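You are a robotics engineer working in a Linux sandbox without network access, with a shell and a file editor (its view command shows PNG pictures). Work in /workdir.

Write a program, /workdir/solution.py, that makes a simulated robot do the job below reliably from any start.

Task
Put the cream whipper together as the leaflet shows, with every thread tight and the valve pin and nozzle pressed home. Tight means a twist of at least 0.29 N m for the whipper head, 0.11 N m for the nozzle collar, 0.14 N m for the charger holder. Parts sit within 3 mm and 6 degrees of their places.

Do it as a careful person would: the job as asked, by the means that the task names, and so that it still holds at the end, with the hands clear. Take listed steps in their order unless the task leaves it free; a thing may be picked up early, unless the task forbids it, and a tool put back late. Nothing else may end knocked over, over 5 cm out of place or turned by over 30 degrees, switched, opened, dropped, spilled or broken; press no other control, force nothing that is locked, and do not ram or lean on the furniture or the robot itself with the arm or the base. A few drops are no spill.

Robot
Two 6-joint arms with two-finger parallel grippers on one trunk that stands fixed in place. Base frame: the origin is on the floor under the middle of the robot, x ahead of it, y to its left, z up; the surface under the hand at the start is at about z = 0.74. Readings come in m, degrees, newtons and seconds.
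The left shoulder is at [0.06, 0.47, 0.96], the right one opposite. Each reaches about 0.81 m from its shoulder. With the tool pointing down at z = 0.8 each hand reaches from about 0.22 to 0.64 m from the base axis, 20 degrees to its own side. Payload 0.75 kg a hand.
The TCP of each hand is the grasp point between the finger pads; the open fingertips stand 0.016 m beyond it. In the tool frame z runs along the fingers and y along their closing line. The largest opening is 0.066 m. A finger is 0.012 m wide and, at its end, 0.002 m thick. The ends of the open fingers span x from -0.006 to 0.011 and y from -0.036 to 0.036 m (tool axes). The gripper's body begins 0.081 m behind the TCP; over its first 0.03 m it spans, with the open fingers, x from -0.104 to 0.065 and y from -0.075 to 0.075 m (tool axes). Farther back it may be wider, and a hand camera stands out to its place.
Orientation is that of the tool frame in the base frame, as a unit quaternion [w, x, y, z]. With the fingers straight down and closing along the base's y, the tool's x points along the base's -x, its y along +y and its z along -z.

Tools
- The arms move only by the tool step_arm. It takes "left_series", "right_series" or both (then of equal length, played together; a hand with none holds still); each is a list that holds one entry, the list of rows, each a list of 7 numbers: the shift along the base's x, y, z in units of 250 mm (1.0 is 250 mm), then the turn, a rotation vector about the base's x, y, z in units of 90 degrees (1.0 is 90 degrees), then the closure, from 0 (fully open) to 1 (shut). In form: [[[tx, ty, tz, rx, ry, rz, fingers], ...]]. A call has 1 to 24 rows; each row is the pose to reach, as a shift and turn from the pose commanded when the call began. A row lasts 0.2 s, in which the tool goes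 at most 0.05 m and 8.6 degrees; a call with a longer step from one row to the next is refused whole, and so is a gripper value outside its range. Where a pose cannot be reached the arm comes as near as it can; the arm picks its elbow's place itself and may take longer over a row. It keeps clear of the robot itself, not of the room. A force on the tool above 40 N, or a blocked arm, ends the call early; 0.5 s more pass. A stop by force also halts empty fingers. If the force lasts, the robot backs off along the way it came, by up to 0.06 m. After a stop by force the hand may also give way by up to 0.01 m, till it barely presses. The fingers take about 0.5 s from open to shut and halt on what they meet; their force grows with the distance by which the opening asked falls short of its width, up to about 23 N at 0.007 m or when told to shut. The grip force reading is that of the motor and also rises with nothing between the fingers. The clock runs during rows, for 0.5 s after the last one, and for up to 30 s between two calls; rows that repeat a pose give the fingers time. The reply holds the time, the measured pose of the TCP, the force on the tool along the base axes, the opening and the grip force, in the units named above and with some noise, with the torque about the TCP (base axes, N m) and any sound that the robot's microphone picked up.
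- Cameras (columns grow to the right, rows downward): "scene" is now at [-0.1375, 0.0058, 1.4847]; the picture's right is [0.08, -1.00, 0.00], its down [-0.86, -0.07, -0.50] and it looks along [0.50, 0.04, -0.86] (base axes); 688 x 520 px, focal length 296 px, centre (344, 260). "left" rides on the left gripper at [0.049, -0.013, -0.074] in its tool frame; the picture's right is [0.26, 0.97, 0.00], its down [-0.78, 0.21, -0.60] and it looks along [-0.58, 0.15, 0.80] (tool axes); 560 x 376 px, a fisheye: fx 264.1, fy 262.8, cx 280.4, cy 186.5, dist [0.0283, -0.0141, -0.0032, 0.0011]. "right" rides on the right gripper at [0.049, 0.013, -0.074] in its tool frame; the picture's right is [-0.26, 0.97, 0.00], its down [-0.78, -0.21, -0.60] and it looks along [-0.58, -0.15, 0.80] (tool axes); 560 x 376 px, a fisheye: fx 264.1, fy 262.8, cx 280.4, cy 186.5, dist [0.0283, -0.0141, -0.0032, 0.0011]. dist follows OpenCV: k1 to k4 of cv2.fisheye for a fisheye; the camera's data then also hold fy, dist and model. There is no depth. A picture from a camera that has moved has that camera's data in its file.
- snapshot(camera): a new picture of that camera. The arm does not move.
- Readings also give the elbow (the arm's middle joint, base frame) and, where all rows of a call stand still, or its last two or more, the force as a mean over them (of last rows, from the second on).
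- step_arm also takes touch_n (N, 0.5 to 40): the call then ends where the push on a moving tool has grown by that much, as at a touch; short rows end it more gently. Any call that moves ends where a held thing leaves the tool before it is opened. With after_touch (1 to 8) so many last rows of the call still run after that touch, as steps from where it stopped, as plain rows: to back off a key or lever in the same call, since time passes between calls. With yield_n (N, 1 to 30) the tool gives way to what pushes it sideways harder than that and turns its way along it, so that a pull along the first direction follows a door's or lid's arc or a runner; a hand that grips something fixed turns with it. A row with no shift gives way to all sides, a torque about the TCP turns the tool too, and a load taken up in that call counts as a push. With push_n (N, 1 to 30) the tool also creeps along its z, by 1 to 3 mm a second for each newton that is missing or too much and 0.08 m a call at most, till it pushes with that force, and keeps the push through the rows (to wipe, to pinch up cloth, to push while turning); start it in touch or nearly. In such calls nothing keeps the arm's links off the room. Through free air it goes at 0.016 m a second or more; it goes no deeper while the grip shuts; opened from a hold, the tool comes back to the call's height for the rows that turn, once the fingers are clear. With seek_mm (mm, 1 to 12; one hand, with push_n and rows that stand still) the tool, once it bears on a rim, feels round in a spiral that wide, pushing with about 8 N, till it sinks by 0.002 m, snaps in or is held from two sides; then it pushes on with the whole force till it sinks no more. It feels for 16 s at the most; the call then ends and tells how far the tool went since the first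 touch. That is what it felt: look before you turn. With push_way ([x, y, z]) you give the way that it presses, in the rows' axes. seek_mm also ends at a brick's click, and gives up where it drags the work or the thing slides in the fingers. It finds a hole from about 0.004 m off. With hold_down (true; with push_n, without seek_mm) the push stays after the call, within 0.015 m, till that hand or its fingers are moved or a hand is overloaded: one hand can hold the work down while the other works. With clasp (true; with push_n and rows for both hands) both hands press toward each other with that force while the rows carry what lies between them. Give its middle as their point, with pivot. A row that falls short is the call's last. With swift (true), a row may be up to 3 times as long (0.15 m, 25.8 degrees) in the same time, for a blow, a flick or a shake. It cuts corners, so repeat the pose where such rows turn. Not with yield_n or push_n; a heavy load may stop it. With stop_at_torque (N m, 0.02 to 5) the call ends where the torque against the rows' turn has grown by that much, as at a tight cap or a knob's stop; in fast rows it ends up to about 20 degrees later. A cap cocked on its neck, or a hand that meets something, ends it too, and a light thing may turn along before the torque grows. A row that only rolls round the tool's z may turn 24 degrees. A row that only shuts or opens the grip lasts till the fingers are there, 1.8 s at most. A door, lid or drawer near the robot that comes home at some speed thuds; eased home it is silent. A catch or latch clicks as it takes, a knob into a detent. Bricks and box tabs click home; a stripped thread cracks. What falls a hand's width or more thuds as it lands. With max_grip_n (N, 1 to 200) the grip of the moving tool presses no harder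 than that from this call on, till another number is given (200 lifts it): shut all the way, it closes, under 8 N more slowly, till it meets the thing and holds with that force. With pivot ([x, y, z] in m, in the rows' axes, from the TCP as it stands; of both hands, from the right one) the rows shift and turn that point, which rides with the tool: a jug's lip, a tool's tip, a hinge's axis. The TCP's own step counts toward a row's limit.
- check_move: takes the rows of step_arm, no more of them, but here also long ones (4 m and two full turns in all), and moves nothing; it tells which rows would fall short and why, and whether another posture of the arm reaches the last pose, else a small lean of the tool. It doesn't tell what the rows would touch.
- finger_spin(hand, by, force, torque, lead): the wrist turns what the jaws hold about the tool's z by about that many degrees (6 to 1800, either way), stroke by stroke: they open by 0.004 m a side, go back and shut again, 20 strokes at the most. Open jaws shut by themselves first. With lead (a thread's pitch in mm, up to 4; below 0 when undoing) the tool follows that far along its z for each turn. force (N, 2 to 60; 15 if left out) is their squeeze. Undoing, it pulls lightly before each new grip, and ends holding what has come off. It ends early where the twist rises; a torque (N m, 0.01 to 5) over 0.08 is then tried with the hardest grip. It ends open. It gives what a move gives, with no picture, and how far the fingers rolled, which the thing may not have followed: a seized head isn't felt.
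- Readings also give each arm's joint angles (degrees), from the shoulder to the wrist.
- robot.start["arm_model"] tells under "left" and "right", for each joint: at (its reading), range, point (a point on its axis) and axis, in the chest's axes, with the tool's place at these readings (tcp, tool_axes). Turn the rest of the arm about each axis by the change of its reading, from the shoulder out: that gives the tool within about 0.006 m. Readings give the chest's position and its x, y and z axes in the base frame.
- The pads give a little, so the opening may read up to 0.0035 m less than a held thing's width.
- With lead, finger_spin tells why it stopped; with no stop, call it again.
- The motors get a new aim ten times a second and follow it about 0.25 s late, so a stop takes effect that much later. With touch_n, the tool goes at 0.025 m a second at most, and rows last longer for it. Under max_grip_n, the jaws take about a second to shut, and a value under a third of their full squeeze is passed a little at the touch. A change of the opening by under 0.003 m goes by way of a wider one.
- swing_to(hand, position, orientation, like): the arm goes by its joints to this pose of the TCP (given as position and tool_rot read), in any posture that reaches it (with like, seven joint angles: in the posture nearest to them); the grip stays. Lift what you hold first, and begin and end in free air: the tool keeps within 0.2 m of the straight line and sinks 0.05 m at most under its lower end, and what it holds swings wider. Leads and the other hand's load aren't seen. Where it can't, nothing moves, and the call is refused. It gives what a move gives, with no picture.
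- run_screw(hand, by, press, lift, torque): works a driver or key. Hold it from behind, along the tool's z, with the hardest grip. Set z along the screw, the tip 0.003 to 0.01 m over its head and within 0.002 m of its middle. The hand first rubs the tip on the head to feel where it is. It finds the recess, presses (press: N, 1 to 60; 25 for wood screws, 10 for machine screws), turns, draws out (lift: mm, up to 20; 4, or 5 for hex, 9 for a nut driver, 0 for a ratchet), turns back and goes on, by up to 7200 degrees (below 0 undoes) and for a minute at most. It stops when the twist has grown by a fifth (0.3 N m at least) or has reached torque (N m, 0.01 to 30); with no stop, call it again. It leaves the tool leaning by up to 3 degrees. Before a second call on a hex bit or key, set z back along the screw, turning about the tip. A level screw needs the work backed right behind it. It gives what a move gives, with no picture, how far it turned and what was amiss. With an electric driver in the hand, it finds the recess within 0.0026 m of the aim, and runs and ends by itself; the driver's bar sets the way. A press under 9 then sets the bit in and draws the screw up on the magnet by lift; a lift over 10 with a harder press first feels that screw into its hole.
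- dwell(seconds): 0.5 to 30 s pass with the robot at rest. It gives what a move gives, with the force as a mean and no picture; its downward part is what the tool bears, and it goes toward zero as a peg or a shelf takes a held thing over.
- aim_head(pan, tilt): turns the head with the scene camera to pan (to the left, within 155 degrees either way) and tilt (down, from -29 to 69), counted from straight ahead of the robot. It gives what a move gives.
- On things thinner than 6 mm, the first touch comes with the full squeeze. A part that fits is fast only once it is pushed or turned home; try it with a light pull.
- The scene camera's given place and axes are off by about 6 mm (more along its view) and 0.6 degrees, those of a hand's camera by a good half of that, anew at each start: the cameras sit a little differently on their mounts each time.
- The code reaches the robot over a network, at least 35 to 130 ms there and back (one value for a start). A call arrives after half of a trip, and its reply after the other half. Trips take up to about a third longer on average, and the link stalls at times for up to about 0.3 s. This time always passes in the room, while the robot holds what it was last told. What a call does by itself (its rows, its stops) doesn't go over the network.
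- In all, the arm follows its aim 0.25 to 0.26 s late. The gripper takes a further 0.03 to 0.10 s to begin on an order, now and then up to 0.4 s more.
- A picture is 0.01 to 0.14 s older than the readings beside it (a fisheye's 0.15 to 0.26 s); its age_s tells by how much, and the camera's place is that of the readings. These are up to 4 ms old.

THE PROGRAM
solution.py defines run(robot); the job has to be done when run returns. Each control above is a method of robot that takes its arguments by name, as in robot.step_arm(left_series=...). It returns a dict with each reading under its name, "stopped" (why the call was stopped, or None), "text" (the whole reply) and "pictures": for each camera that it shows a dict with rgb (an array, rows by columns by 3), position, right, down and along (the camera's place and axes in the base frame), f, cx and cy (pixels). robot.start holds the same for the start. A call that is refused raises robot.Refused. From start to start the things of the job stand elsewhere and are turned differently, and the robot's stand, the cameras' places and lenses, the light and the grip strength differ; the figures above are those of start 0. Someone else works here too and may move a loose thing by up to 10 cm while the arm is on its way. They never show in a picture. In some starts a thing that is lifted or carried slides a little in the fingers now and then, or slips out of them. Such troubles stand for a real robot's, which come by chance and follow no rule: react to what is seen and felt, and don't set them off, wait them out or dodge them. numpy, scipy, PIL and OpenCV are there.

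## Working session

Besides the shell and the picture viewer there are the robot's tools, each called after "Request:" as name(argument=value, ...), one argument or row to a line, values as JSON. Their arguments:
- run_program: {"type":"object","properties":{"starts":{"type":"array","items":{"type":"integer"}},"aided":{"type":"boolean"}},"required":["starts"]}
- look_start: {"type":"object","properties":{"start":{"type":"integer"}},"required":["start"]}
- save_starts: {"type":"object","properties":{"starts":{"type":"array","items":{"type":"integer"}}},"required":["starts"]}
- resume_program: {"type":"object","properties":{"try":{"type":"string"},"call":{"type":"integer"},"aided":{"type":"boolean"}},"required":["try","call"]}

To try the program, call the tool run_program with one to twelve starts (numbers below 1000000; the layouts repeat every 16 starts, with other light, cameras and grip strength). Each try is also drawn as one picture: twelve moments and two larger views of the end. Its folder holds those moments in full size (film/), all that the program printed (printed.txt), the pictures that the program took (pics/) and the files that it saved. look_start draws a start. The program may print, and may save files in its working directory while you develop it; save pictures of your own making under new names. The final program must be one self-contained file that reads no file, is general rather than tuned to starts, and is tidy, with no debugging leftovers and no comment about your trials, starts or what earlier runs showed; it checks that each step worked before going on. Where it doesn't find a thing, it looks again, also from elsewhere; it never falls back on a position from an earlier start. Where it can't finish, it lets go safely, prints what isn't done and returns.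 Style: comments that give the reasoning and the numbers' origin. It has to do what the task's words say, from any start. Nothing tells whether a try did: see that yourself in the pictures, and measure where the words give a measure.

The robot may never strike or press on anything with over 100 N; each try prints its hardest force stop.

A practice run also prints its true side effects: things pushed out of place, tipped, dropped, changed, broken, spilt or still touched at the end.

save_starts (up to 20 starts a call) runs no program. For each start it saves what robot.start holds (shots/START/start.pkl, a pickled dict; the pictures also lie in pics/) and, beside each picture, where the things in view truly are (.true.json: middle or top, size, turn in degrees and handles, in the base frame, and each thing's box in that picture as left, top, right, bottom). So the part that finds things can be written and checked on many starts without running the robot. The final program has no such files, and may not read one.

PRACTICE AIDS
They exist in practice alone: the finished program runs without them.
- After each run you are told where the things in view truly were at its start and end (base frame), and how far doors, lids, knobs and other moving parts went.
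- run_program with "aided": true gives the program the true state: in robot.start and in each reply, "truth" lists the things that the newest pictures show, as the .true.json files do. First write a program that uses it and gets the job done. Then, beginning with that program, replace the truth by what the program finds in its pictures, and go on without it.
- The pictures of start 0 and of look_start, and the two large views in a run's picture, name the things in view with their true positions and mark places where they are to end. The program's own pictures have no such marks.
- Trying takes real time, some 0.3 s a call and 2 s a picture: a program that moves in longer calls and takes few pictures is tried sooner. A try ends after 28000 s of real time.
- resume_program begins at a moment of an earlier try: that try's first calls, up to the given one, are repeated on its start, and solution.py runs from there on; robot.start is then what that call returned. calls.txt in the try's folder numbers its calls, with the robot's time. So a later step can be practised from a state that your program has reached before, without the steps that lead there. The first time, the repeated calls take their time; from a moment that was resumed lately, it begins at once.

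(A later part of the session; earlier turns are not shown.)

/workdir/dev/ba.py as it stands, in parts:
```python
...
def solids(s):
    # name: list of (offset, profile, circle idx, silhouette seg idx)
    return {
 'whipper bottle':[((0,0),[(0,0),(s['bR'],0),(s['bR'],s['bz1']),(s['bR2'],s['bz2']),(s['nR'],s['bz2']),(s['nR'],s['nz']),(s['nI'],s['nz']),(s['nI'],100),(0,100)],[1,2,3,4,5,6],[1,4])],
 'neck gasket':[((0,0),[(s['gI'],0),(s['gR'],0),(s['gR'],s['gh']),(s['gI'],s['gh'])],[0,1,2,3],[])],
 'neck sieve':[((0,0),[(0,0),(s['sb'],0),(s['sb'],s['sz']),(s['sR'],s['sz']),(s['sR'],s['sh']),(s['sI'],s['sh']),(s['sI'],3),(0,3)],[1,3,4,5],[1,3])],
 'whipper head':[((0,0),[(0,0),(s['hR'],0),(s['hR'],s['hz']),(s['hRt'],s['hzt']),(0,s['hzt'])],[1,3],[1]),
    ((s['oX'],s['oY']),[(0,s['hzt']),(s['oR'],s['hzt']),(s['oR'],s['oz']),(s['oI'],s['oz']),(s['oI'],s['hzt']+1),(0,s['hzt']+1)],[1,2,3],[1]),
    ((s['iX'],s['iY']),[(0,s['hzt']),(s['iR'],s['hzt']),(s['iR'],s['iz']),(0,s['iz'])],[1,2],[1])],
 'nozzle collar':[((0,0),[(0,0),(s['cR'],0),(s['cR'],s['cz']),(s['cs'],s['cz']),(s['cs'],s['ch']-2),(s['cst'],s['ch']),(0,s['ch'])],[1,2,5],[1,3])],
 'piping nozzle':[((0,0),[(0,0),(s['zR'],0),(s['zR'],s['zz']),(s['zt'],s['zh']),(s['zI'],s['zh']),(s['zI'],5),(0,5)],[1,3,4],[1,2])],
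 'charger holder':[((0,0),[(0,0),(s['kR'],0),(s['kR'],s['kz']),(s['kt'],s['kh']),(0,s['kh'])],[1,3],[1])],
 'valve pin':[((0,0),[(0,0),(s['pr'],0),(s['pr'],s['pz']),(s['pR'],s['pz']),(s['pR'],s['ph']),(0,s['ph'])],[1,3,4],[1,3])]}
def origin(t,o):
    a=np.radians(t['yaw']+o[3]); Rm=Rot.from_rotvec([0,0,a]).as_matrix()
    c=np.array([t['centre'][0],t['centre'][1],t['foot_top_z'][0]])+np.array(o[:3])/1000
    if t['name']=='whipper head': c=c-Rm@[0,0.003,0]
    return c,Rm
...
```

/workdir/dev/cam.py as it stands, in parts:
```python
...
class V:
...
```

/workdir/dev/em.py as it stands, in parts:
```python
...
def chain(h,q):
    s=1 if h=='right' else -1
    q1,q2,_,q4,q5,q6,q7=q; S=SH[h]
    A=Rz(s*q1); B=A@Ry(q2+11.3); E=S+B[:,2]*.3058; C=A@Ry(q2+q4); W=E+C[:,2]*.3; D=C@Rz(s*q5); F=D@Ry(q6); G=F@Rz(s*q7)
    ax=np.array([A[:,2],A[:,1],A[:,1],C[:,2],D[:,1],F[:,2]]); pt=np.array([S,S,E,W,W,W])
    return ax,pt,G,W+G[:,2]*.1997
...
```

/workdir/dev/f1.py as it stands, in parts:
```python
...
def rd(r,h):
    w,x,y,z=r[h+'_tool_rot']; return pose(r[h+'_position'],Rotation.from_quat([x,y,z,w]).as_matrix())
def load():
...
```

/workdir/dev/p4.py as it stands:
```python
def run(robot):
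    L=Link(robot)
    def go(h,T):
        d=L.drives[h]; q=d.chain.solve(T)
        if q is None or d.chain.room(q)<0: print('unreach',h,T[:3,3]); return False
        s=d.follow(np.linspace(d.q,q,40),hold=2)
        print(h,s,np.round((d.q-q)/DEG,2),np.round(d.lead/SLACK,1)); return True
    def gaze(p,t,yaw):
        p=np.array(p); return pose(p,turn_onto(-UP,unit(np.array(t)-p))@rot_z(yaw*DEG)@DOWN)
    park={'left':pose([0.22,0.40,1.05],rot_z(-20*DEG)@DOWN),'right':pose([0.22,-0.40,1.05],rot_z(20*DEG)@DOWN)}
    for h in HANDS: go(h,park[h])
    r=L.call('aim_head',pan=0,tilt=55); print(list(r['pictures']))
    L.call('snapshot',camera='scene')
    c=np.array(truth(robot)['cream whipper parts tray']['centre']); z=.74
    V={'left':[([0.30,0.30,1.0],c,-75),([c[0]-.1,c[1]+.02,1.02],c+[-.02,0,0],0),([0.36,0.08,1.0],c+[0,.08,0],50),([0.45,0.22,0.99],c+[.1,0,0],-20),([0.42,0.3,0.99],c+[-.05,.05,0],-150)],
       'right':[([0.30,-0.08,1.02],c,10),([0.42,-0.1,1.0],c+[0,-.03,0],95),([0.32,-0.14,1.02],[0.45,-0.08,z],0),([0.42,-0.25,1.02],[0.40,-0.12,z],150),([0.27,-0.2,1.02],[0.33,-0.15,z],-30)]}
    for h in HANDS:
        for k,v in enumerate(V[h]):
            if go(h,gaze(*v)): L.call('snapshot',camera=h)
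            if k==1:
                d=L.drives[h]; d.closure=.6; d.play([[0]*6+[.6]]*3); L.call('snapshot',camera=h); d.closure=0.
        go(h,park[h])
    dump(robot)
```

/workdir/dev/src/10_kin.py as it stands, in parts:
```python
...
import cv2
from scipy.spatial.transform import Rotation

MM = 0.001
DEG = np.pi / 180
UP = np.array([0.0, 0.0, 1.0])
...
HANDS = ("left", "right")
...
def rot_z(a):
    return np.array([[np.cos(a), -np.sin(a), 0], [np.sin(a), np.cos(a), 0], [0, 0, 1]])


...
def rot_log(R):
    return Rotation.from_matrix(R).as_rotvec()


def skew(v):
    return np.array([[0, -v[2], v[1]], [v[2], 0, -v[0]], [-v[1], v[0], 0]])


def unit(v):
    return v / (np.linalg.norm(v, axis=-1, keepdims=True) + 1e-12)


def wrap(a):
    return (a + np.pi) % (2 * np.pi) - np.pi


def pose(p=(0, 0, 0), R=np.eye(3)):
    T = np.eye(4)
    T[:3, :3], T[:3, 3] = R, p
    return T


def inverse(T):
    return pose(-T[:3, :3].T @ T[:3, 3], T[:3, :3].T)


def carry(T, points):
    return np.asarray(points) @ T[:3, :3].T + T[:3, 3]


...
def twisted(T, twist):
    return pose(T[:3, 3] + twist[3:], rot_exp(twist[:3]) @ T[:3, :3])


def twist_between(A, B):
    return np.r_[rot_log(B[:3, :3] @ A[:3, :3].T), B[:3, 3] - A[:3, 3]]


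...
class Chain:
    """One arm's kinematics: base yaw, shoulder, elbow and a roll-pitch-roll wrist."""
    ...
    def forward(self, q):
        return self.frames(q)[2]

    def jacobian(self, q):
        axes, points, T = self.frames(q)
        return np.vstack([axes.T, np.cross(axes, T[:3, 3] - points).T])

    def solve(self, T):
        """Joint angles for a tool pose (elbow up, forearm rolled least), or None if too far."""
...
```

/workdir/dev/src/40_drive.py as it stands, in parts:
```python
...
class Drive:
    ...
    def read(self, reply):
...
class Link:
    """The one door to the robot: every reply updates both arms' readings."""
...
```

View /workdir/pics/m.png

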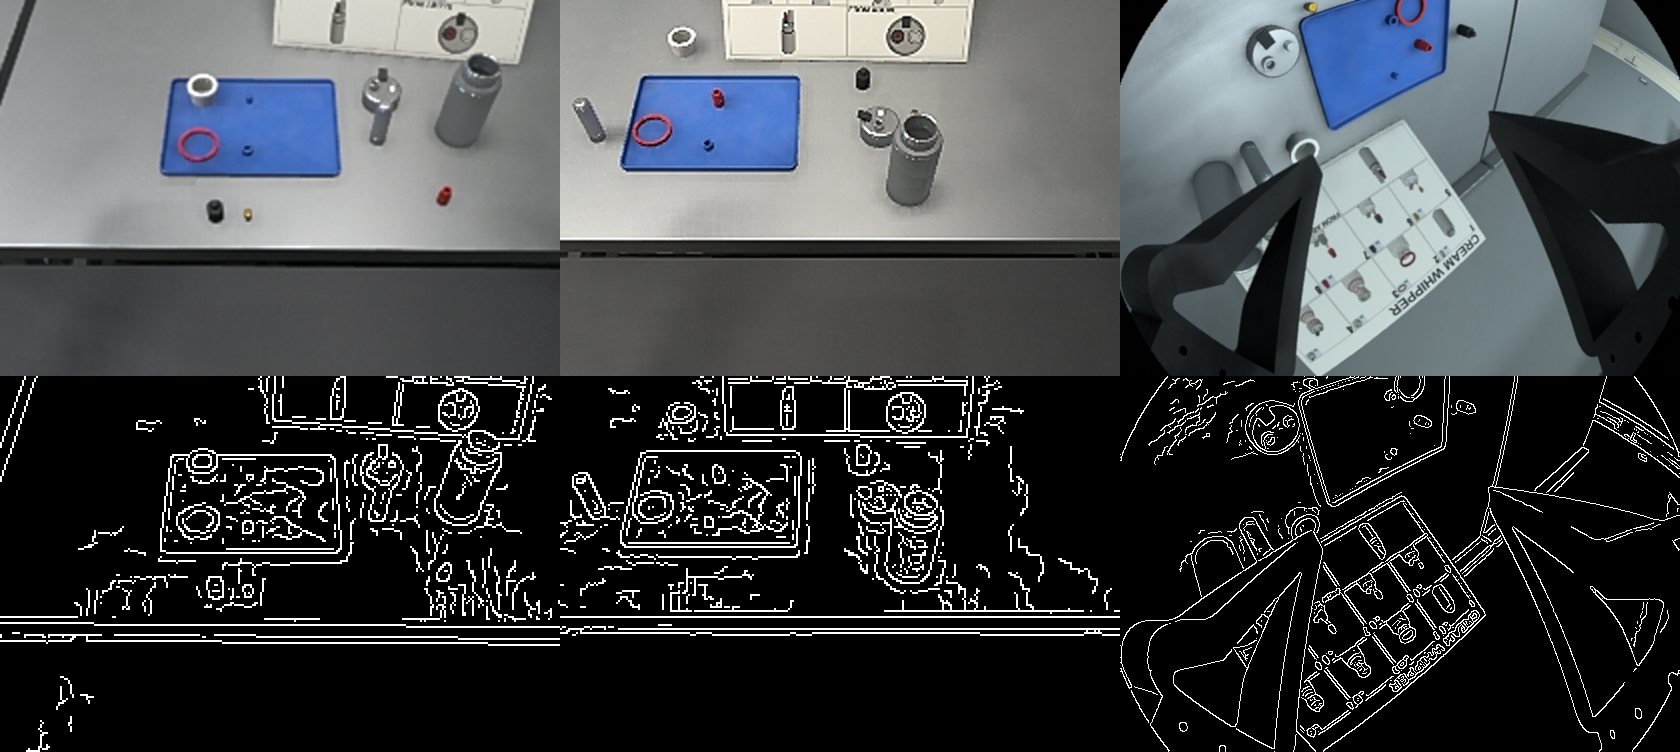

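```bash
cd /workdir/dev && export OMP_NUM_THREADS=1 OPENBLAS_NUM_THREADS=1 && cat ../runs/006_start1/pics/025_right.json; cat > e1.py <<'E'
from f1 import *
for s in (0,1,2,3):
    D=pickle.load(open(f'/workdir/runs/006_start{s}/log.pkl','rb')); st=D['start']
    for h in HANDS:
        ch=Chain(st['arm_model'][h],np.array(st['chest position'])); A=[];B=[];C=[];R=[]
        for e in D['log']:
            if 'left_position' in e['r']: r=e['r']; 
            if e['tool']=='snapshot' and e['a']['camera']==h:
                v=V(e['r']['pictures'][h]); T=rd(r,h); F=ch.forward(np.delete(r[h+'_joint angles'],2)*DEG)
                A.append(twist_between(F,T)); M=inverse(T)@pose(v.t0,v.R0); B.append(np.r_[rot_log(M[:3,:3]),M[:3,3]]); C.append(v.t0-T[:3,3]); R.append(T[:3,:3])
        A=np.array(A);B=np.array(B); C=np.array(C); R=np.array(R)
        X=np.linalg.lstsq(np.concatenate([R,np.tile(np.eye(3),(len(R),1,1))],2).reshape(-1,6),C.ravel(),rcond=None)[0]
        print(s,h[0],'read-FK',A.mean(0)[3:]*1e3,A.std(0)[3:]*1e3,A.std(0)[:3]/DEG,'M',B.mean(0)[3:]*1e3,B.std(0)[3:]*1e3,B.std(0)[:3]/DEG,'fit',X*1e3)
print(e['r'].keys(),e['r'].get('text'))
E
python3 e1.py
```

```text
{"position": [0.2283, -0.112, 1.0601], "right": [-0.0123, 0.7933, 0.6087], "down": [0.5807, -0.4899, 0.6503], "along": [0.8141, 0.3614, -0.4546], "f": 264.1, "cx": 280.4, "cy": 186.5, "fy": 262.8, "dist": [0.0283, -0.0141, -0.0032, 0.0011], "model": "fisheye", "age_s": 0.164}0 l read-FK [ 0.11 -0.11  0.13] [0.13 0.17 0.15] [0.05 0.05 0.07] M [ 49.12 -13.24 -73.95] [0.73 0.58 0.26] [0.03 0.06 0.03] fit [ 48.51 -12.93 -74.09  -1.07  -0.18  -0.47]
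0 r read-FK [ 0.23 -0.3  -0.04] [0.27 0.18 0.37] [0.11 0.06 0.04] M [ 48.56  13.08 -73.61] [0.17 0.21 0.14] [0.05 0.1  0.07] fit [ 48.47  12.97 -74.02  -0.09   0.34  -0.33]
1 l read-FK [ 0.07  0.25 -0.03] [0.28 0.09 0.23] [0.04 0.04 0.05] M [ 48.33 -13.19 -73.54] [0.5  0.42 0.25] [0.05 0.05 0.03] fit [ 48.45 -13.03 -74.25   0.6   -0.52  -0.58]
1 r read-FK [0.26 0.23 0.09] [0.19 0.18 0.23] [0.02 0.1  0.05] M [ 48.79  12.87 -73.8 ] [0.15 0.39 0.12] [0.05 0.07 0.04] fit [ 48.73  12.87 -73.23  -0.27  -0.53   0.37]
2 l read-FK [-0.16 -0.21 -0.16] [0.17 0.12 0.16] [0.04 0.03 0.06] M [ 48.47 -13.15 -73.26] [0.34 0.49 0.17] [0.09 0.06 0.02] fit [ 48.4  -12.77 -74.21   0.38  -0.87  -0.69]
2 r read-FK [-0.08 -0.27 -0.15] [0.22 0.25 0.22] [0.06 0.06 0.03] M [ 48.78  12.89 -73.68] [0.19 0.34 0.2 ] [0.06 0.07 0.05] fit [ 48.74  12.85 -73.08  -0.38  -0.35   0.46]
3 l read-FK [-0.24  0.02 -0.16] [0.16 0.15 0.26] [0.05 0.06 0.04] M [ 48.22 -12.68 -73.59] [0.62 0.54 0.24] [0.05 0.08 0.07] fit [ 48.39 -12.82 -74.28   0.89  -0.11  -0.6 ]
3 r read-FK [-0.25  0.03  0.04] [0.29 0.3  0.17] [0.05 0.09 0.04] M [ 48.67  12.74 -73.73] [0.16 0.26 0.09] [0.06 0.07 0.06] fit [ 48.41  12.82 -74.51   0.05   0.02  -0.83]
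dict_keys(['stopped', 'text', 'time_s', 'left_position', 'left_tool_rot', 'left_ft_force', 'left_mean force', 'left_moment', 'left_gripper_width', 'left_grasp_force', 'left_joint angles', 'left_elbow', 'right_position', 'right_tool_rot', 'right_ft_force', 'right_mean force', 'right_moment', 'right_gripper_width', 'right_grasp_force', 'right_joint angles', 'right_elbow', "right joints allow a turn about the tool's z of", 'chest position', 'chest axes', 'head pan, tilt', 'truth', 'pictures']) time_s: 67.2
left_position: [0.216, 0.4014, 1.0552]
left_tool_rot: [-0.001, 0.173, 0.985, -0.006]
left_ft_force: [0.7, -0.3, -0.1]
left_mean force: [1.25, -0.66, 0.29]
left_moment: [-0.04, 0.04, 0.03]
left_gripper_width: 0.0658
left_grasp_force: 0.0
left_joint angles: [22.9, -36.2, 0.0, 122.8, 0.7, 93.4, 3.0]
left_elbow: [-0.0602, 0.519, 1.2357]
right_position: [0.2175, -0.4013, 1.0541]
right_tool_rot: [0.001, -0.172, 0.985, 0.006]
right_ft_force: [3.5, 1.7, 1.1]
right_mean force: [3.23, 1.79, 1.67]
right_moment: [-0.01, -0.12, -0.01]
right_gripper_width: 0.0658
right_grasp_force: 0.1
right_joint angles: [22.7, -36.1, 0.0, 123.0, 0.7, 92.9, 2.9]
right_elbow: [-0.0596, -0.5194, 1.2384]
right joints allow a turn about the tool's z of: [170.0, -170.0]
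chest position: [0.0002, -0.0, 0.9601]
chest axes: [[1.0, 0.0, 0.0], [0.0, 1.0, 0.0], [0.0, 0.0, 1.0]]
head pan, tilt: [-0.1, 55.0]
```

```bash
cd /workdir/dev && cat > src/20_shapes.py <<'E'


# ---------------------------------------------------------------------------------------------
# Shapes, measured in close pictures of the parts. Sizes are in mm; each part stands on z = 0
# the way up that it has in the leaflet.
# ---------------------------------------------------------------------------------------------

class Shape:
    """Turned solids about upright axes, plus straight edges.

    A solid is (x, y, profile). The profile runs from the foot up the outside and down the
    inside, as (radius, height, shows): `shows` has "c" if the circle there makes a good edge in
    a picture, and "s" if the side from there to the next point makes a good silhouette.
    A line is (from, to, facing): it only shows from the side that `facing` points to.
    """

    def __init__(self, colour, solids=(), lines=()):
        self.colour = colour
        self.circles, self.sides, walls = [], [], [np.zeros((0, 6))]
        for x, y, profile in solids:
            for (r0, z0, shows), (r1, z1, _) in zip(profile, profile[1:] + profile[:1]):
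                wall = np.array([x, y, r0, z0, r1, z1 + 1e-3 * (z0 == z1)]) * MM
                if r0 or r1:
                    walls.append(wall[None])
                if "c" in shows:
                    self.circles.append(wall[:4])
                if "s" in shows:
                    self.sides.append(wall)
        self.walls = np.vstack(walls)
        self.lines = [(np.array(a) * MM, np.array(b) * MM, np.array(n)) for a, b, n in lines]
        ring = np.arange(16) * np.pi / 8
        self.hull = np.array([(x + r * np.cos(a), y + r * np.sin(a), z)
                              for x, y, r, z in self.walls[:, :4] for a in ring]
                             + [end for line in self.lines for end in line[:2]])
        self.height = self.hull[:, 2].max()
        self.radius = max((r for _, _, r, _ in self.circles), default=0)
        self.middle = UP * self.height / 2

    def outline(self, eye, step):
        """Points on the edges seen from `eye`, about `step` apart, and the edges' directions."""
        points, tangents = [], []

        def straight(a, b):
            n = int(np.clip(np.linalg.norm(b - a) / step, 2, 20))
            points.append(a + np.outer((np.arange(n) + 1) / (n + 1), b - a))
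            tangents.append(np.tile(unit(b - a), (n, 1)))

        for x, y, r, z in self.circles:
            a = np.linspace(0, 2 * np.pi, int(np.clip(2 * np.pi * r / step, 8, 40)), endpoint=False)
            points.append(np.c_[x + r * np.cos(a), y + r * np.sin(a), z + 0 * a])
            tangents.append(np.c_[-np.sin(a), np.cos(a), 0 * a])
        for x, y, r0, z0, r1, z1 in self.sides:
            # A cone's silhouettes lie where the line of sight grazes it.
            graze = (r0 + (r1 - r0) * (eye[2] - z0) / (z1 - z0)) / np.hypot(eye[0] - x, eye[1] - y)
            for turn in (-1, 1) if abs(graze) < 0.95 else ():
                a = np.arctan2(eye[1] - y, eye[0] - x) + turn * np.arccos(graze)
                straight(*(np.array([x + r * np.cos(a), y + r * np.sin(a), z])
                           for r, z in ((r0, z0), (r1, z1))))
        for a, b, facing in self.lines:
            if (eye - a) @ facing >= 0:
                straight(a, b)
        return np.vstack(points), np.vstack(tangents)

    def hides(self, points, eye):
        """Which points lie behind one of the solids' walls, as seen from `eye`."""
        x, y, r0, z0, r1, z1 = self.walls.T
        far = np.linalg.norm(eye - points, axis=1, keepdims=True)
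        dx, dy, dz = ((eye - points) / far).T[..., None]
        px, py, pz = points[:, :1] - x, points[:, 1:2] - y, points[:, 2:]
        slope = (r1 - r0) / (z1 - z0)
        r = r0 + slope * (pz - z0)
        a = dx * dx + dy * dy - (slope * dz) ** 2 + 1e-12
        b = px * dx + py * dy - r * slope * dz
        square = b * b - a * (px * px + py * py - r * r)
        hidden = np.zeros(len(points), bool)
        for root in (-1, 1):
            t = (root * np.sqrt(np.maximum(square, 0)) - b) / a
            along = (pz + t * dz - z0) / (z1 - z0)
            hidden |= ((square > 0) & (t > MM) & (t < far) & (along >= 0) & (along <= 1)).any(1)
        return hidden


def tray_lines(long, short, rim):
    """A side's foot bounds the blue where its wall faces the camera, else its top does."""
    lines = []
    for turn, (out, half) in enumerate([(long, short), (short, long)] * 2):
        R = rot_z(turn * np.pi / 2)
        for z, way in ((0, 1), (rim, -1)):
            lines.append((R @ [out, 12 - half, z], R @ [out, half - 12, z], way * R[:, 0]))
    return lines


def loop_lines(*corners):
    return [(a, b, (0, 0, 0)) for a, b in zip(corners, corners[1:] + corners[:1])]


def finger_shape(width):
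    """Both fingers' outlines in the tool's frame: the far edge, the tip and the back."""
    lines = []
    for side in (-1, 1):
        for a, b, facing in (((-2.9, 0.1, 14), (-24.1, 6.0, -45), -side),
                             ((7, 0, 16.5), (-2, 0, 16.5), -side),
                             ((8.45, 3.45, 13), (14.1, 15.4, -15), 0)):
            a, b = ((x, side * (width / MM / 2 + y), z) for x, y, z in (a, b))
            lines.append((a, b, (0, facing, 0)))
    return Shape(None, lines=lines)


# What one finger covers in its camera's picture, as two convex lumps: blade and knuckle.
# The second number counts outward from the pad.
FINGER_LUMPS = [np.array(lump) * MM for lump in (
    [(-2.5, 0, 16.5), (8, 0, 16.5), (8, 2.5, 16.5), (-2.5, 2.5, 16.5), (-32, 8, -67),
     (16, 4, -25), (16, 20, -25), (-32, 30, -67), (16, 8, -67), (16, 30, -67)],
    [(x, y, z) for x, z in ((14, -24), (22, -28), (26, -36), (26, -46), (14, -67), (0, -40))
     for y in (4 - (z + 24) / 10, 22 - (z + 24) / 2.5)])]

OUTLET, INLET = -15, 15.5  # along the head's x; its lever points along its y

SHAPES = {
    "tray": Shape("blue", lines=tray_lines(135, 95, 11)),
    "leaflet": Shape(None, lines=loop_lines((-210, -96, 0), (210, -96, 0),
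                                            (210, 30, 265), (-210, 30, 265))),
    "bottle": Shape(None, [(0, 0, [
        (0, 0, ""), (33, 0, "cs"), (33, 124, "c"), (31, 131, "c"), (23.7, 131, "s"),
        (23.7, 152, "c"), (21, 152, "c"), (21, 100, ""), (0, 100, "")])]),
    "gasket": Shape("red", [(0, 0, [(25, 0, "c"), (30, 0, "c"), (30, 8, "c"), (25, 8, "c")])]),
    "sieve": Shape(None, [(0, 0, [
        (0, 0, ""), (19.4, 0, "cs"), (19.4, 25, ""), (23.5, 25, "cs"), (23.5, 32, "c"),
        (17, 32, "c"), (17, 3, ""), (0, 3, "")])]),
    "head": Shape(None, [
        (0, 0, [(0, 0, ""), (30, 0, "cs"), (30, 30, "c"), (0, 30, "")]),
        (OUTLET, 0, [(0, 30, ""), (7.8, 30, "s"), (7.8, 40, "c"), (4.8, 40, "c"), (4.8, 30, "")]),
        (INLET, 0, [(0, 30, ""), (6, 30, "s"), (6, 41, "c"), (0, 41, "")])],
        loop_lines((-6, 15, 45), (6, 15, 45), (6, 36, 45), (-6, 36, 45))),
    "pin": Shape("brass", [(0, 0, [
        (0, 0, ""), (4, 0, "cs"), (4, 11, ""), (6, 11, "cs"), (6, 22, "c"), (0, 22, "")])]),
    "collar": Shape("black", [(0, 0, [
        (0, 0, ""), (12, 0, "cs"), (12, 27, "c"), (5.6, 27, "s"), (5.6, 37, ""), (4.5, 39, "c"),
        (0, 39, "")])]),
    "nozzle": Shape("red", [(0, 0, [
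        (0, 0, ""), (9, 0, "cs"), (9, 12, "s"), (6.6, 30, "c"), (4, 30, "c"), (4, 5, ""),
        (0, 5, "")])]),
    "holder": Shape(None, [(0, 0, [
        (0, 0, ""), (12.5, 0, "cs"), (12.5, 78, ""), (6.5, 87, "c"), (0, 87, "")])]),
}
PARTS = ("bottle", "gasket", "sieve", "head", "pin", "collar", "nozzle", "holder")
E
cat > src/25_picture.py <<'E'


# ---------------------------------------------------------------------------------------------
# Pictures.
# ---------------------------------------------------------------------------------------------

class Picture:
    """One picture with its lens, its colours sorted into classes and its edges."""

    BINS = 12  # edge directions are told apart in steps of 15 degrees

    def __init__(self, camera, data):
        self.camera = camera
        self.focal = np.array([data["f"], data.get("fy", data["f"])])
        self.centre = np.array([data["cx"], data["cy"]])
        self.fisheye = data["dist"] if data.get("model") == "fisheye" else None
        left, _, right = np.linalg.svd(np.array([data[k] for k in ("right", "down", "along")]).T)
        self.pose = pose(data["position"], left @ right)
        rgb = np.asarray(data["rgb"], np.float32)
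        self.size = np.array(rgb.shape[1::-1])
        # The lens blurs in linear light, so only there does an edge keep its place.
        self.light = cv2.GaussianBlur((rgb / 255) ** 2.2, (0, 0), 0.5)
        soft = cv2.GaussianBlur(rgb, (0, 0), 0.8)
        self.colours = self.sort_colours(soft)
        # Edges must stand out of the grain, which the median slope of the picture measures.
        dx, dy = cv2.Sobel(soft, cv2.CV_32F, 1, 0), cv2.Sobel(soft, cv2.CV_32F, 0, 1)
        self.grain = np.median(np.hypot(dx, dy).max(2)[soft.mean(2) > 40])
        self.edges = self.edge_distances(soft, 6 + 1.5 * self.grain)
        self.clear = np.ones(rgb.shape[:2], np.uint8)  # 0 where the robot is in the way
        if self.fisheye is not None:
            v, u = np.indices(rgb.shape[:2])
            self.clear[np.hypot(u - self.centre[0], v - self.centre[1]) > 1.02 * self.focal[0]] = 0

    @staticmethod
    def sort_colours(soft):
        """Red, brass, blue and black pixels. Most of the room is grey, which sets the white."""
        level = np.log(soft + 8)
        grey = level.mean(2)
        red, blue = (level[..., k] - level[..., 1] for k in (0, 2))
        lit = (grey > np.log(60)) & (grey < np.log(230))
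        red, blue = red - np.median(red[lit]), blue - np.median(blue[lit])
        around = cv2.morphologyEx(grey, cv2.MORPH_CLOSE, np.ones((61, 61)))
        return {"red": (red > 0.3) & (red > -2 * blue),
                "brass": (blue < -0.2) & (red > 0) & (red < -2 * blue),
                "blue": (blue > 0.2) & (red < -0.15),
                "black": (grey < around - 0.45) & (grey < np.log(85)) & (blue < 0.3) & (red < 0.2)}

    def edge_distances(self, soft, least):
        """For each direction, every pixel's distance from the nearest edge that runs so."""
        dx, dy = cv2.Sobel(soft, cv2.CV_32F, 1, 0), cv2.Sobel(soft, cv2.CV_32F, 0, 1)
        edge = cv2.Canny(dx.astype(np.int16), dy.astype(np.int16), least, 1.8 * least,
                         L2gradient=True) > 0
        twice = np.arctan2(np.atleast_3d(2 * dx * dy).sum(2), np.atleast_3d(dx * dx - dy * dy).sum(2))
        return np.array([cv2.distanceTransform(np.uint8(
            ~edge | (abs(wrap(twice - 2 * np.pi * k / self.BINS)) > 40 * DEG)), cv2.DIST_L2, 5)
            for k in range(self.BINS)])

    def pixels(self, points):
        X = (points - self.pose[:3, 3]) @ self.pose[:3, :3]
        if self.fisheye is None:
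            return X[..., :2] / np.maximum(X[..., 2:], MM) * self.focal + self.centre
        r = np.hypot(X[..., :1], X[..., 1:2]) + 1e-12
        angle = np.minimum(np.arctan2(r, X[..., 2:]), 1.7)
        bent = angle * np.polyval([*self.fisheye[::-1], 1], angle * angle)
        return X[..., :2] * (bent / r) * self.focal + self.centre

    def normals(self, points, tangents):
        t = unit(self.pixels(points + 0.1 * MM * tangents) - self.pixels(points))
        return np.stack([t[..., 1], -t[..., 0]], -1)

    def at(self, layer, uv, *first):
        """A layer's values at these pixels; off the picture, those of its border."""
        u, v = np.moveaxis(np.clip(uv + 0.5, 0, self.size - 1).astype(int), -1, 0)
        return layer[(*first, v, u)]

    def shows(self, uv, clear):
        return ((uv > 3) & (uv < self.size - 4)).all(-1) & (self.at(clear, uv) > 0)

    def gaps(self, edges, uv, normals):
        turn = np.arctan2(normals[..., 1], normals[..., 0]) / np.pi
        return self.at(edges, uv, np.round(turn * self.BINS).astype(int) % self.BINS)

    def cover(self, clear, points, margin):
        """Blanks what the convex lump round these points covers, and `margin` pixels more."""
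        points = points[ConvexHull(points, qhull_options="QJ").simplices[:, :2]]
        points = np.linspace(points[:, 0], points[:, 1], 7).reshape(-1, 3)
        points = points[(points - self.pose[:3, 3]) @ self.pose[:3, 2] > 0]
        if len(points) > 2:
            rim = cv2.convexHull(np.clip(self.pixels(points), -3000, 3000).round().astype(np.int32))
            cv2.fillConvexPoly(clear, rim, 0)
            cv2.polylines(clear, [rim], True, 0, 2 * margin)

    def snap(self, uv, normals, reach):
        """How far along each normal the likeliest edge lies, and whether there is one."""
        steps = np.arange(-reach - 1, reach + 1.1, 0.5)
        line = np.float32(uv[:, None] + steps[:, None] * normals[:, None])
        light = cv2.remap(self.light, line, None, cv2.INTER_CUBIC, borderMode=cv2.BORDER_REPLICATE)
        slope = np.linalg.norm(light[:, 2:] - light[:, :-2], axis=2)
        level = 255 * np.maximum(light, 0) ** (1 / 2.2)
        contrast = abs(level[:, 3:-1] - level[:, 1:-3]).max(2)
        before, here, after, steps = slope[:, :-2], slope[:, 1:-1], slope[:, 2:], steps[2:-2]
        peak = (here > before) & (here >= after) & (contrast > 0.8 + self.grain / 5)
        worth = peak * np.sqrt(contrast) * np.exp(-(steps / reach) ** 2)
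        best = np.arange(len(uv)), worth.argmax(1)
        bend = np.minimum(before - 2 * here + after, -1e-9)[best]
        return steps[best[1]] + 0.25 * (before - after)[best] / bend, worth[best] > 0
E
cat > src/30_world.py <<'E'


# ---------------------------------------------------------------------------------------------
# What is where. One Kalman filter holds the things' poses together with the robot's own errors
# (joint offsets, camera mounts), so every picture of a known shape also calibrates the arm.
# ---------------------------------------------------------------------------------------------

def spread(tilt=0.0, yaw=0.0, flat=0.0, z=0.0):
    """A twist's standard deviations from degrees and mm."""
    return np.array([tilt * DEG, tilt * DEG, yaw * DEG, flat * MM, flat * MM, z * MM])


TABLE_Z = 0.74
PRIORS = {
    "joints": np.array([2, 2, 2, 3, 3, 4]) * DEG,  # the task: 2 to 6 degrees at the fingers
    "flex": spread(0.15, 0.15, 1.0, 1.0),  # what joint offsets do not explain; it fades with travel
    "camera": spread(0.3, 0.3, 3, 3),  # the task: half of the scene camera's error
    "scene": spread(0.6, 0.6, 6, 8),
    "table": spread(z=4),
}


class World:
    def __init__(self, link):
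        self.link = link
        self.random = np.random.default_rng(0)
        names = [hand + " " + kind for hand in HANDS for kind in ("joints", "flex", "camera")]
        names += ["scene", "table", *SHAPES]
        self.slot = {name: slice(6 * k, 6 * k + 6) for k, name in enumerate(names)}
        self.x = np.zeros(6 * len(names))
        self.cov = np.diag(np.concatenate(
            [PRIORS.get(name.split()[-1], np.zeros(6)) for name in names]) ** 2)
        # Each frame is a twist in x away from `base`, its pose in its parent's frame.
        self.base, self.parent = {"table": pose(UP * TABLE_Z)}, {"table": None}
        self.last = {hand: link.drives[hand].q for hand in HANDS}
        for hand in HANDS:
            given = Picture(hand, link.robot.start["pictures"][hand]).pose
            self.base[hand + " camera"] = inverse(self.pose(hand)) @ given
            self.parent[hand + " camera"] = hand

    # -- frames ---------------------------------------------------------------------------------

    def frame(self, name):
        """A frame's pose, and the Jacobian of its twist by the state."""
        J = np.zeros((6, len(self.x)))
        if name is None:
            return np.eye(4), J
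        if name in HANDS:
            drive, joints, flex = self.link.drives[name], *(
                self.slot[name + kind] for kind in (" joints", " flex"))
            q = drive.q + self.x[joints]
            J[:, joints], J[:, flex] = drive.chain.jacobian(q), np.eye(6)
            return twisted(drive.chain.forward(q), self.x[flex]), J
        above, J = self.frame(self.parent[name])
        T = above @ self.local(name)
        J[3:] -= skew(T[:3, 3] - above[:3, 3]) @ J[:3]
        J[:, self.slot[name]] += np.kron(np.eye(2), above[:3, :3])
        return T, J

    def pose(self, name):
        return self.frame(name)[0]

    def local(self, name):
        return twisted(self.base[name], self.x[self.slot[name]])

    def things(self):
        return [name for name in SHAPES if name in self.parent]

    def rides_on(self, name, other):
        return name == other or (self.parent.get(name) and self.rides_on(self.parent[name], other))

    def put(self, name, parent, local, doubt):
        """Sets a frame anew, forgetting what was known of it."""
        slot = self.slot[name]
        self.parent[name], self.base[name], self.x[slot] = parent, local, 0
        self.cov[slot], self.cov[:, slot] = 0, 0
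        self.loosen(name, doubt)

    def loosen(self, name, doubt):
        self.cov[self.slot[name], self.slot[name]] += np.diag(doubt ** 2)

    def hand_over(self, name, parent):
        """Lets a thing ride on another frame from now on, where it is."""
        (T, J), (above, K) = self.frame(name), self.frame(parent)
        K[3:] -= skew(T[:3, 3] - above[:3, 3]) @ K[:3]
        F = np.eye(len(self.x))
        F[self.slot[name]] = np.kron(np.eye(2), above[:3, :3].T) @ (J - K)
        self.cov = F @ self.cov @ F.T
        self.parent[name], self.base[name] = parent, inverse(above) @ T
        self.x[self.slot[name]] = 0

    def fade(self):
        """After travel, the error that an arm had at its last place no longer holds."""
        for hand, drive in self.link.drives.items():
            keep = np.exp(-np.linalg.norm(drive.q - self.last[hand]) / (60 * DEG))
            slot = self.slot[hand + " flex"]
            self.x[slot] *= keep
            self.cov[slot] *= keep
            self.cov[:, slot] *= keep
            self.loosen(hand + " flex", PRIORS["flex"] * np.sqrt(1 - keep ** 2))
            self.last[hand] = drive.q

    # -- matching shapes to pictures --------------------------------------------------------------

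    def aim(self, picture):
        """Gives the picture its camera's present pose; returns that pose's Jacobian."""
        picture.pose, J = self.frame("scene" if picture.camera == "scene"
                                     else picture.camera + " camera")
        return J

    def shape(self, name):
        return finger_shape(self.link.drives[name].width) if name in HANDS else SHAPES[name]

    def outline(self, picture, name):
        """A thing's edges that nothing known hides, in its own frame, some 4 pixels apart."""
        T, shape = self.pose(name), self.shape(name)
        eye = carry(inverse(T), picture.pose[:3, 3])
        points, tangents = shape.outline(eye, 4 * np.linalg.norm(eye - shape.middle) / picture.focal[0])
        seen = np.ones(len(points), bool)
        for other in self.things() if name not in HANDS else ():
            into = inverse(self.pose(other)) @ T
            seen &= ~SHAPES[other].hides(carry(into, points), carry(into, eye))
        return points[seen], tangents[seen]

    def project(self, picture, name, points, tangents):
        """Pixels and normals of a thing's points, and the pixels' Jacobian by the state."""
        K = self.aim(picture)
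        T, J = self.frame(name)
        points = carry(T, points)
        uv = picture.pixels(points)
        slope = np.stack([picture.pixels(points + d) - uv for d in np.eye(3) * 1e-6], -1) / 1e-6
        own, camera = (np.concatenate([np.cross((points - origin[:3, 3])[:, None], slope), slope], -1)
                       for origin in (T, picture.pose))
        return uv, picture.normals(points, tangents @ T[:3, :3].T), own @ J - camera @ K

    def guess(self, picture, edges, uv, normals, moves):
        """The best-matching state in standard deviations from the mean, by narrowing samples."""
        _, size, ways = np.linalg.svd(moves.reshape(-1, moves.shape[-1]), full_matrices=False)
        size = size[:6] / np.sqrt(len(uv))
        ways = ways[:6][size > 0.6]
        if not len(ways):
            return np.zeros(moves.shape[-1])
        size, moves = size[:len(ways)], moves @ ways.T
        best, blur = np.zeros((1, len(ways))), 1.5 * size[0]
        while blur > 0.5:
            noise = self.random.normal(size=(1200, len(ways))) * np.minimum(1.5, blur / size)
            tried = np.vstack([best, best[np.arange(1200) % len(best)] + noise])
            at = uv + np.einsum("pck,hk->hpc", moves, tried)
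            near = np.exp(-(picture.gaps(edges, at, normals) / max(1.3, blur / 4)) ** 2)
            score = np.where(picture.shows(at, picture.clear), near, 0.3).mean(1)
            best = tried[np.argsort(0.012 * (tried ** 2).sum(1) - score)[:12]]
            blur /= 2.5
        return best[0] @ ways

    def fit(self, picture, name, least=0.55):
        """Matches one thing (or a hand's fingers) and updates the state if it fits.

        Returns the share of its edges that were found, or None if too little of it is in view.
        """
        self.aim(picture)
        points, tangents = self.outline(picture, name)
        uv, normals, J = self.project(picture, name, points, tangents)
        if picture.shows(uv, picture.clear).sum() < max(10, 0.3 * len(uv)):
            return None
        edges = picture.edges
        if name == "tray":
            blue = cv2.GaussianBlur(np.float32(picture.colours["blue"]) * 255, (0, 0), 1.2)
            edges = picture.edge_distances(blue, 100)
        variance, ways = np.linalg.eigh(self.cov)
        root = ways * np.sqrt(np.maximum(variance, 0))
        start, h = self.x, self.guess(picture, edges, uv, normals, J @ root)
        # A point is good to 0.4 pixel, and the shapes to 0.25 mm.
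        far = np.linalg.norm(carry(self.pose(name), points) - picture.pose[:3, 3], axis=1)
        doubt = np.hypot(0.4, 0.25 * MM * picture.focal[0] / far)
        for reach in (3, 2, 2):
            self.x = start + root @ h
            uv, normals, J = self.project(picture, name, points, tangents)
            shown = picture.shows(uv, picture.clear)
            gap, found = picture.snap(uv, normals, reach)
            A = np.einsum("pc,pck->pk", normals, J) @ root
            wanted = np.where(found, gap, 0) + A @ h
            for _ in range(4):
                weight = (shown & found) / (doubt ** 2 + (wanted - A @ h) ** 2)
                information = np.eye(len(h)) + A.T @ (A * weight[:, None])
                h = np.linalg.solve(information, A.T @ (weight * wanted))
        hits = shown & found & (abs(wanted - A @ h) < 0.3 + doubt)
        share = hits.sum() / max(shown.sum(), 10) * (h @ h < 36) * self.coloured(picture, name)
        if share >= least:
            self.x, self.cov = start + root @ h, root @ np.linalg.solve(information, root.T)
        else:
            self.x = start
        self.aim(picture)
        return share

    def coloured(self, picture, name):
        return True

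    def prepare(self, picture):
        """Calibrates a hand's camera on its own fingers, then blanks the fingers."""
        self.fade()
        hand = picture.camera
        if hand == "scene":
            if "scene" not in self.base or not np.allclose(self.base["scene"], picture.pose, atol=0.002):
                self.put("scene", None, picture.pose, PRIORS["scene"])
        elif self.link.drives[hand].closure == 0:
            self.fit(picture, hand)
        self.aim(picture)
        if hand != "scene":
            half = self.link.drives[hand].width / 2
            for side in (-1, 1):
                for lump in FINGER_LUMPS:
                    lump = (lump + [0, half, 0]) * [1, side, 1]
                    picture.cover(picture.clear, carry(self.pose(hand), lump), 3)
E
sed -i 's/^from scipy.spatial.transform import Rotation/from scipy.spatial import ConvexHull\nfrom scipy.spatial.transform import Rotation/' src/10_kin.py
cat > rp.py <<'E'
# offline replay helpers
import pickle,glob,types,time,sys
for f in sorted(glob.glob('/workdir/dev/src/[1-4]*.py')): exec(compile(open(f).read(),f,'exec'))
np.set_printoptions(precision=2,suppress=True,linewidth=200)
NAMES=dict(bottle='whipper bottle',gasket='neck gasket',sieve='neck sieve',head='whipper head',pin='valve pin',collar='nozzle collar',nozzle='piping nozzle',holder='charger holder',tray='cream whipper parts tray',leaflet='cream whipper leaflet')
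def load(path):
    D=pickle.load(open(path+'/log.pkl','rb'))
    if isinstance(D,list):
        st=pickle.load(open('/workdir/shots/%d/start.pkl'%(int(path.split('start')[-1])%16),'rb'))
        D=dict(start=st,log=[dict(tool='snapshot' if e['name']=='snap' else e['name'],a=dict(camera=e.get('cam')),r=e['r'],tag=e.get('tag')) for e in D])
    T={}
    for r in [D['start']]+[e['r'] for e in D['log']]:
        for t in r.get('truth',[]) or []: T.setdefault(t['name'],t)
    D['truth']={k:T[n] for k,n in NAMES.items() if n in T}
    return D
def tpose(k,t):
    R=rot_z(t['yaw']*DEG); c=np.array([*t['centre'][:2],t['foot_top_z'][0]-TABLE_Z])
    if k=='head': c=c-R@[0,.003,0]
    if k=='leaflet': c[2]=0
    return pose(c,R)
def replay(D):
    L=Link(types.SimpleNamespace(start=D['start'])); W=World(L)
    def gen():
        for e in D['log']:
            if 'left_position' in e['r']:
                for d in L.drives.values(): d.read(e['r']); d.closure=0 if d.width>.064 else 1
            if e['tool']=='snapshot':
                c=e['a']['camera']; p=Picture(c,e['r']['pictures'][c]); p.rgb=e['r']['pictures'][c]['rgb']; p.e=e; yield p
    return W,gen()
def draw(W,p,names=None,sc=1.5,box=None):
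    im=(255*(p.rgb/255.)**.7).astype(np.uint8); im[p.clear==0]=im[p.clear==0]*[.7,.5,.7]+[40,0,40]
    x0,y0,x1,y1=box or (0,0,*p.size); im=cv2.resize(im[y0:y1,x0:x1],None,fx=sc,fy=sc,interpolation=cv2.INTER_CUBIC)
    W.aim(p)
    for n in names if names is not None else W.things():
        P,_=W.outline(p,n)
        for uv in p.pixels(carry(W.pose(n),P)):
            if abs(uv).max()<2000: cv2.circle(im,tuple(np.round(((uv-[x0,y0]+.5)*sc-.5)*4).astype(int)),4,(0,255,0),-1,cv2.LINE_AA,2)
    return im
def save(n,im): cv2.imwrite('/workdir/pics/'+n,np.ascontiguousarray(im[...,::-1]))
def grid(ims,cols):
    ims=list(ims); H=max(i.shape[0] for i in ims); Wd=max(i.shape[1] for i in ims)
    ims=[np.pad(i,((0,H-i.shape[0]),(0,Wd-i.shape[1]),(0,0))) for i in ims]
    while len(ims)%cols: ims.append(np.zeros_like(ims[0]))
    return np.vstack([np.hstack(ims[i:i+cols]) for i in range(0,len(ims),cols)])
E
cat > t1.py <<'E'
exec(open('rp.py').read())
D=load('/workdir/runs/006_start'+sys.argv[1]); W,G=replay(D)
for k,t in D['truth'].items():
    if t['tilt']==0 or k=='leaflet': W.put(k,'table',tpose(k,t),spread(0,1,1,0))
ims=[]
for p in G:
    t0=time.time(); W.prepare(p); r={n:W.fit(p,n) for n in W.things() if n!='leaflet'}
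    print(p.camera,{k:round(float(v),2) for k,v in r.items() if v is not None},round(time.time()-t0,2))
    if p.camera!='scene': ims.append(draw(W,p,sc=1))
for k,s in W.slot.items(): print(k,W.x[s][:3]/DEG,W.x[s][3:]/(DEG if 'joints' in k else MM))
save('m.png',grid(ims[:3]+ims[6:12],3))
E
export OMP_NUM_THREADS=1 OPENBLAS_NUM_THREADS=1; python3 t1.py 1
```

```text
scene {'tray': 1.0, 'bottle': 0.84, 'gasket': 0.98, 'sieve': 0.87, 'head': 0.74, 'pin': 0.85, 'collar': 0.85, 'nozzle': 0.88, 'holder': 1.0} 0.48
left {'tray': 0.79, 'bottle': 0.72, 'gasket': 0.41, 'sieve': 0.39, 'head': 0.39, 'pin': 0.75, 'collar': 0.21, 'nozzle': 0.68, 'holder': 0.78} 0.54
left {'tray': 0.53, 'gasket': 0.95, 'sieve': 0.81, 'head': 0.58, 'collar': 0.68, 'nozzle': 0.82} 0.37
left {'tray': 0.86, 'bottle': 0.66, 'gasket': 0.95, 'sieve': 0.84, 'head': 0.61, 'nozzle': 0.86} 0.24
left {'tray': 1.0, 'gasket': 0.92, 'sieve': 0.89, 'collar': 0.78} 0.33
left {'tray': 0.75, 'sieve': 0.89, 'head': 0.59, 'collar': 0.86, 'nozzle': 0.82} 0.38
left {'tray': 0.82, 'bottle': 0.55, 'gasket': 0.93, 'head': 0.64, 'pin': 0.58, 'nozzle': 0.61, 'holder': 0.92} 0.42
right {'tray': 1.0, 'bottle': 0.79, 'gasket': 0.92, 'sieve': 0.93, 'head': 0.63, 'collar': 0.87, 'nozzle': 0.71} 0.64
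right {'tray': 0.95, 'gasket': 0.8, 'sieve': 0.75, 'head': 0.63, 'pin': 0.85, 'collar': 0.84, 'holder': 0.93} 0.42
right {'tray': 0.9, 'gasket': 0.91, 'sieve': 0.9, 'head': 0.59, 'pin': 1.0, 'collar': 0.87, 'holder': 0.9} 0.37
right {'tray': 0.97, 'bottle': 0.74, 'sieve': 0.93, 'head': 0.55, 'collar': 0.79, 'nozzle': 0.77} 0.39
right {'tray': 0.97, 'bottle': 0.85, 'sieve': 0.78, 'head': 0.57, 'collar': 0.74, 'holder': 0.81} 0.27
right {'tray': 1.0, 'bottle': 0.84, 'head': 0.77, 'nozzle': 0.71} 0.32
left joints [ 0.1  -0.4   0.81] [ 0.2  -1.74 -2.04]
left flex [ 0.01 -0.   -0.01] [-0.06  0.02  0.01]
left camera [-0.54 -0.1   0.15] [ 6.54 -1.41 -1.08]
right joints [ 2.09 -0.01  0.6 ] [-4.35 -2.66  2.25]
right flex [-0.06  0.26 -0.26] [-0.97  1.19  0.37]
right camera [-0.05  0.1   0.28] [-2.15 -0.38  3.79]
scene [-0.23  0.01  0.5 ] [ 4.65 -1.05 -2.89]
table [-0.  0.  0.] [-0.   -0.   -2.58]
tray [0.   0.   0.29] [ 0.7   0.22 -0.  ]
leaflet [-0. -0. -0.] [-0.  0.  0.]
bottle [ 0.    0.   -0.07] [ 2.15 -1.73  0.  ]
gasket [ 0. -0.  0.] [-0.05 -0.3  -0.  ]
sieve [ 0. -0. -0.] [-0.16 -0.25  0.  ]
head [-0.   -0.   -0.75] [ 1.32 -0.75  0.  ]
pin [-0. -0.  0.] [-0.   -0.29  0.  ]
collar [-0.  0.  0.] [ 0.53  0.2  -0.  ]
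nozzle [-0. -0.  0.] [ 1.56 -0.56 -0.  ]
holder [-0.   -0.    0.01] [ 0.22 -0.9   0.  ]
```

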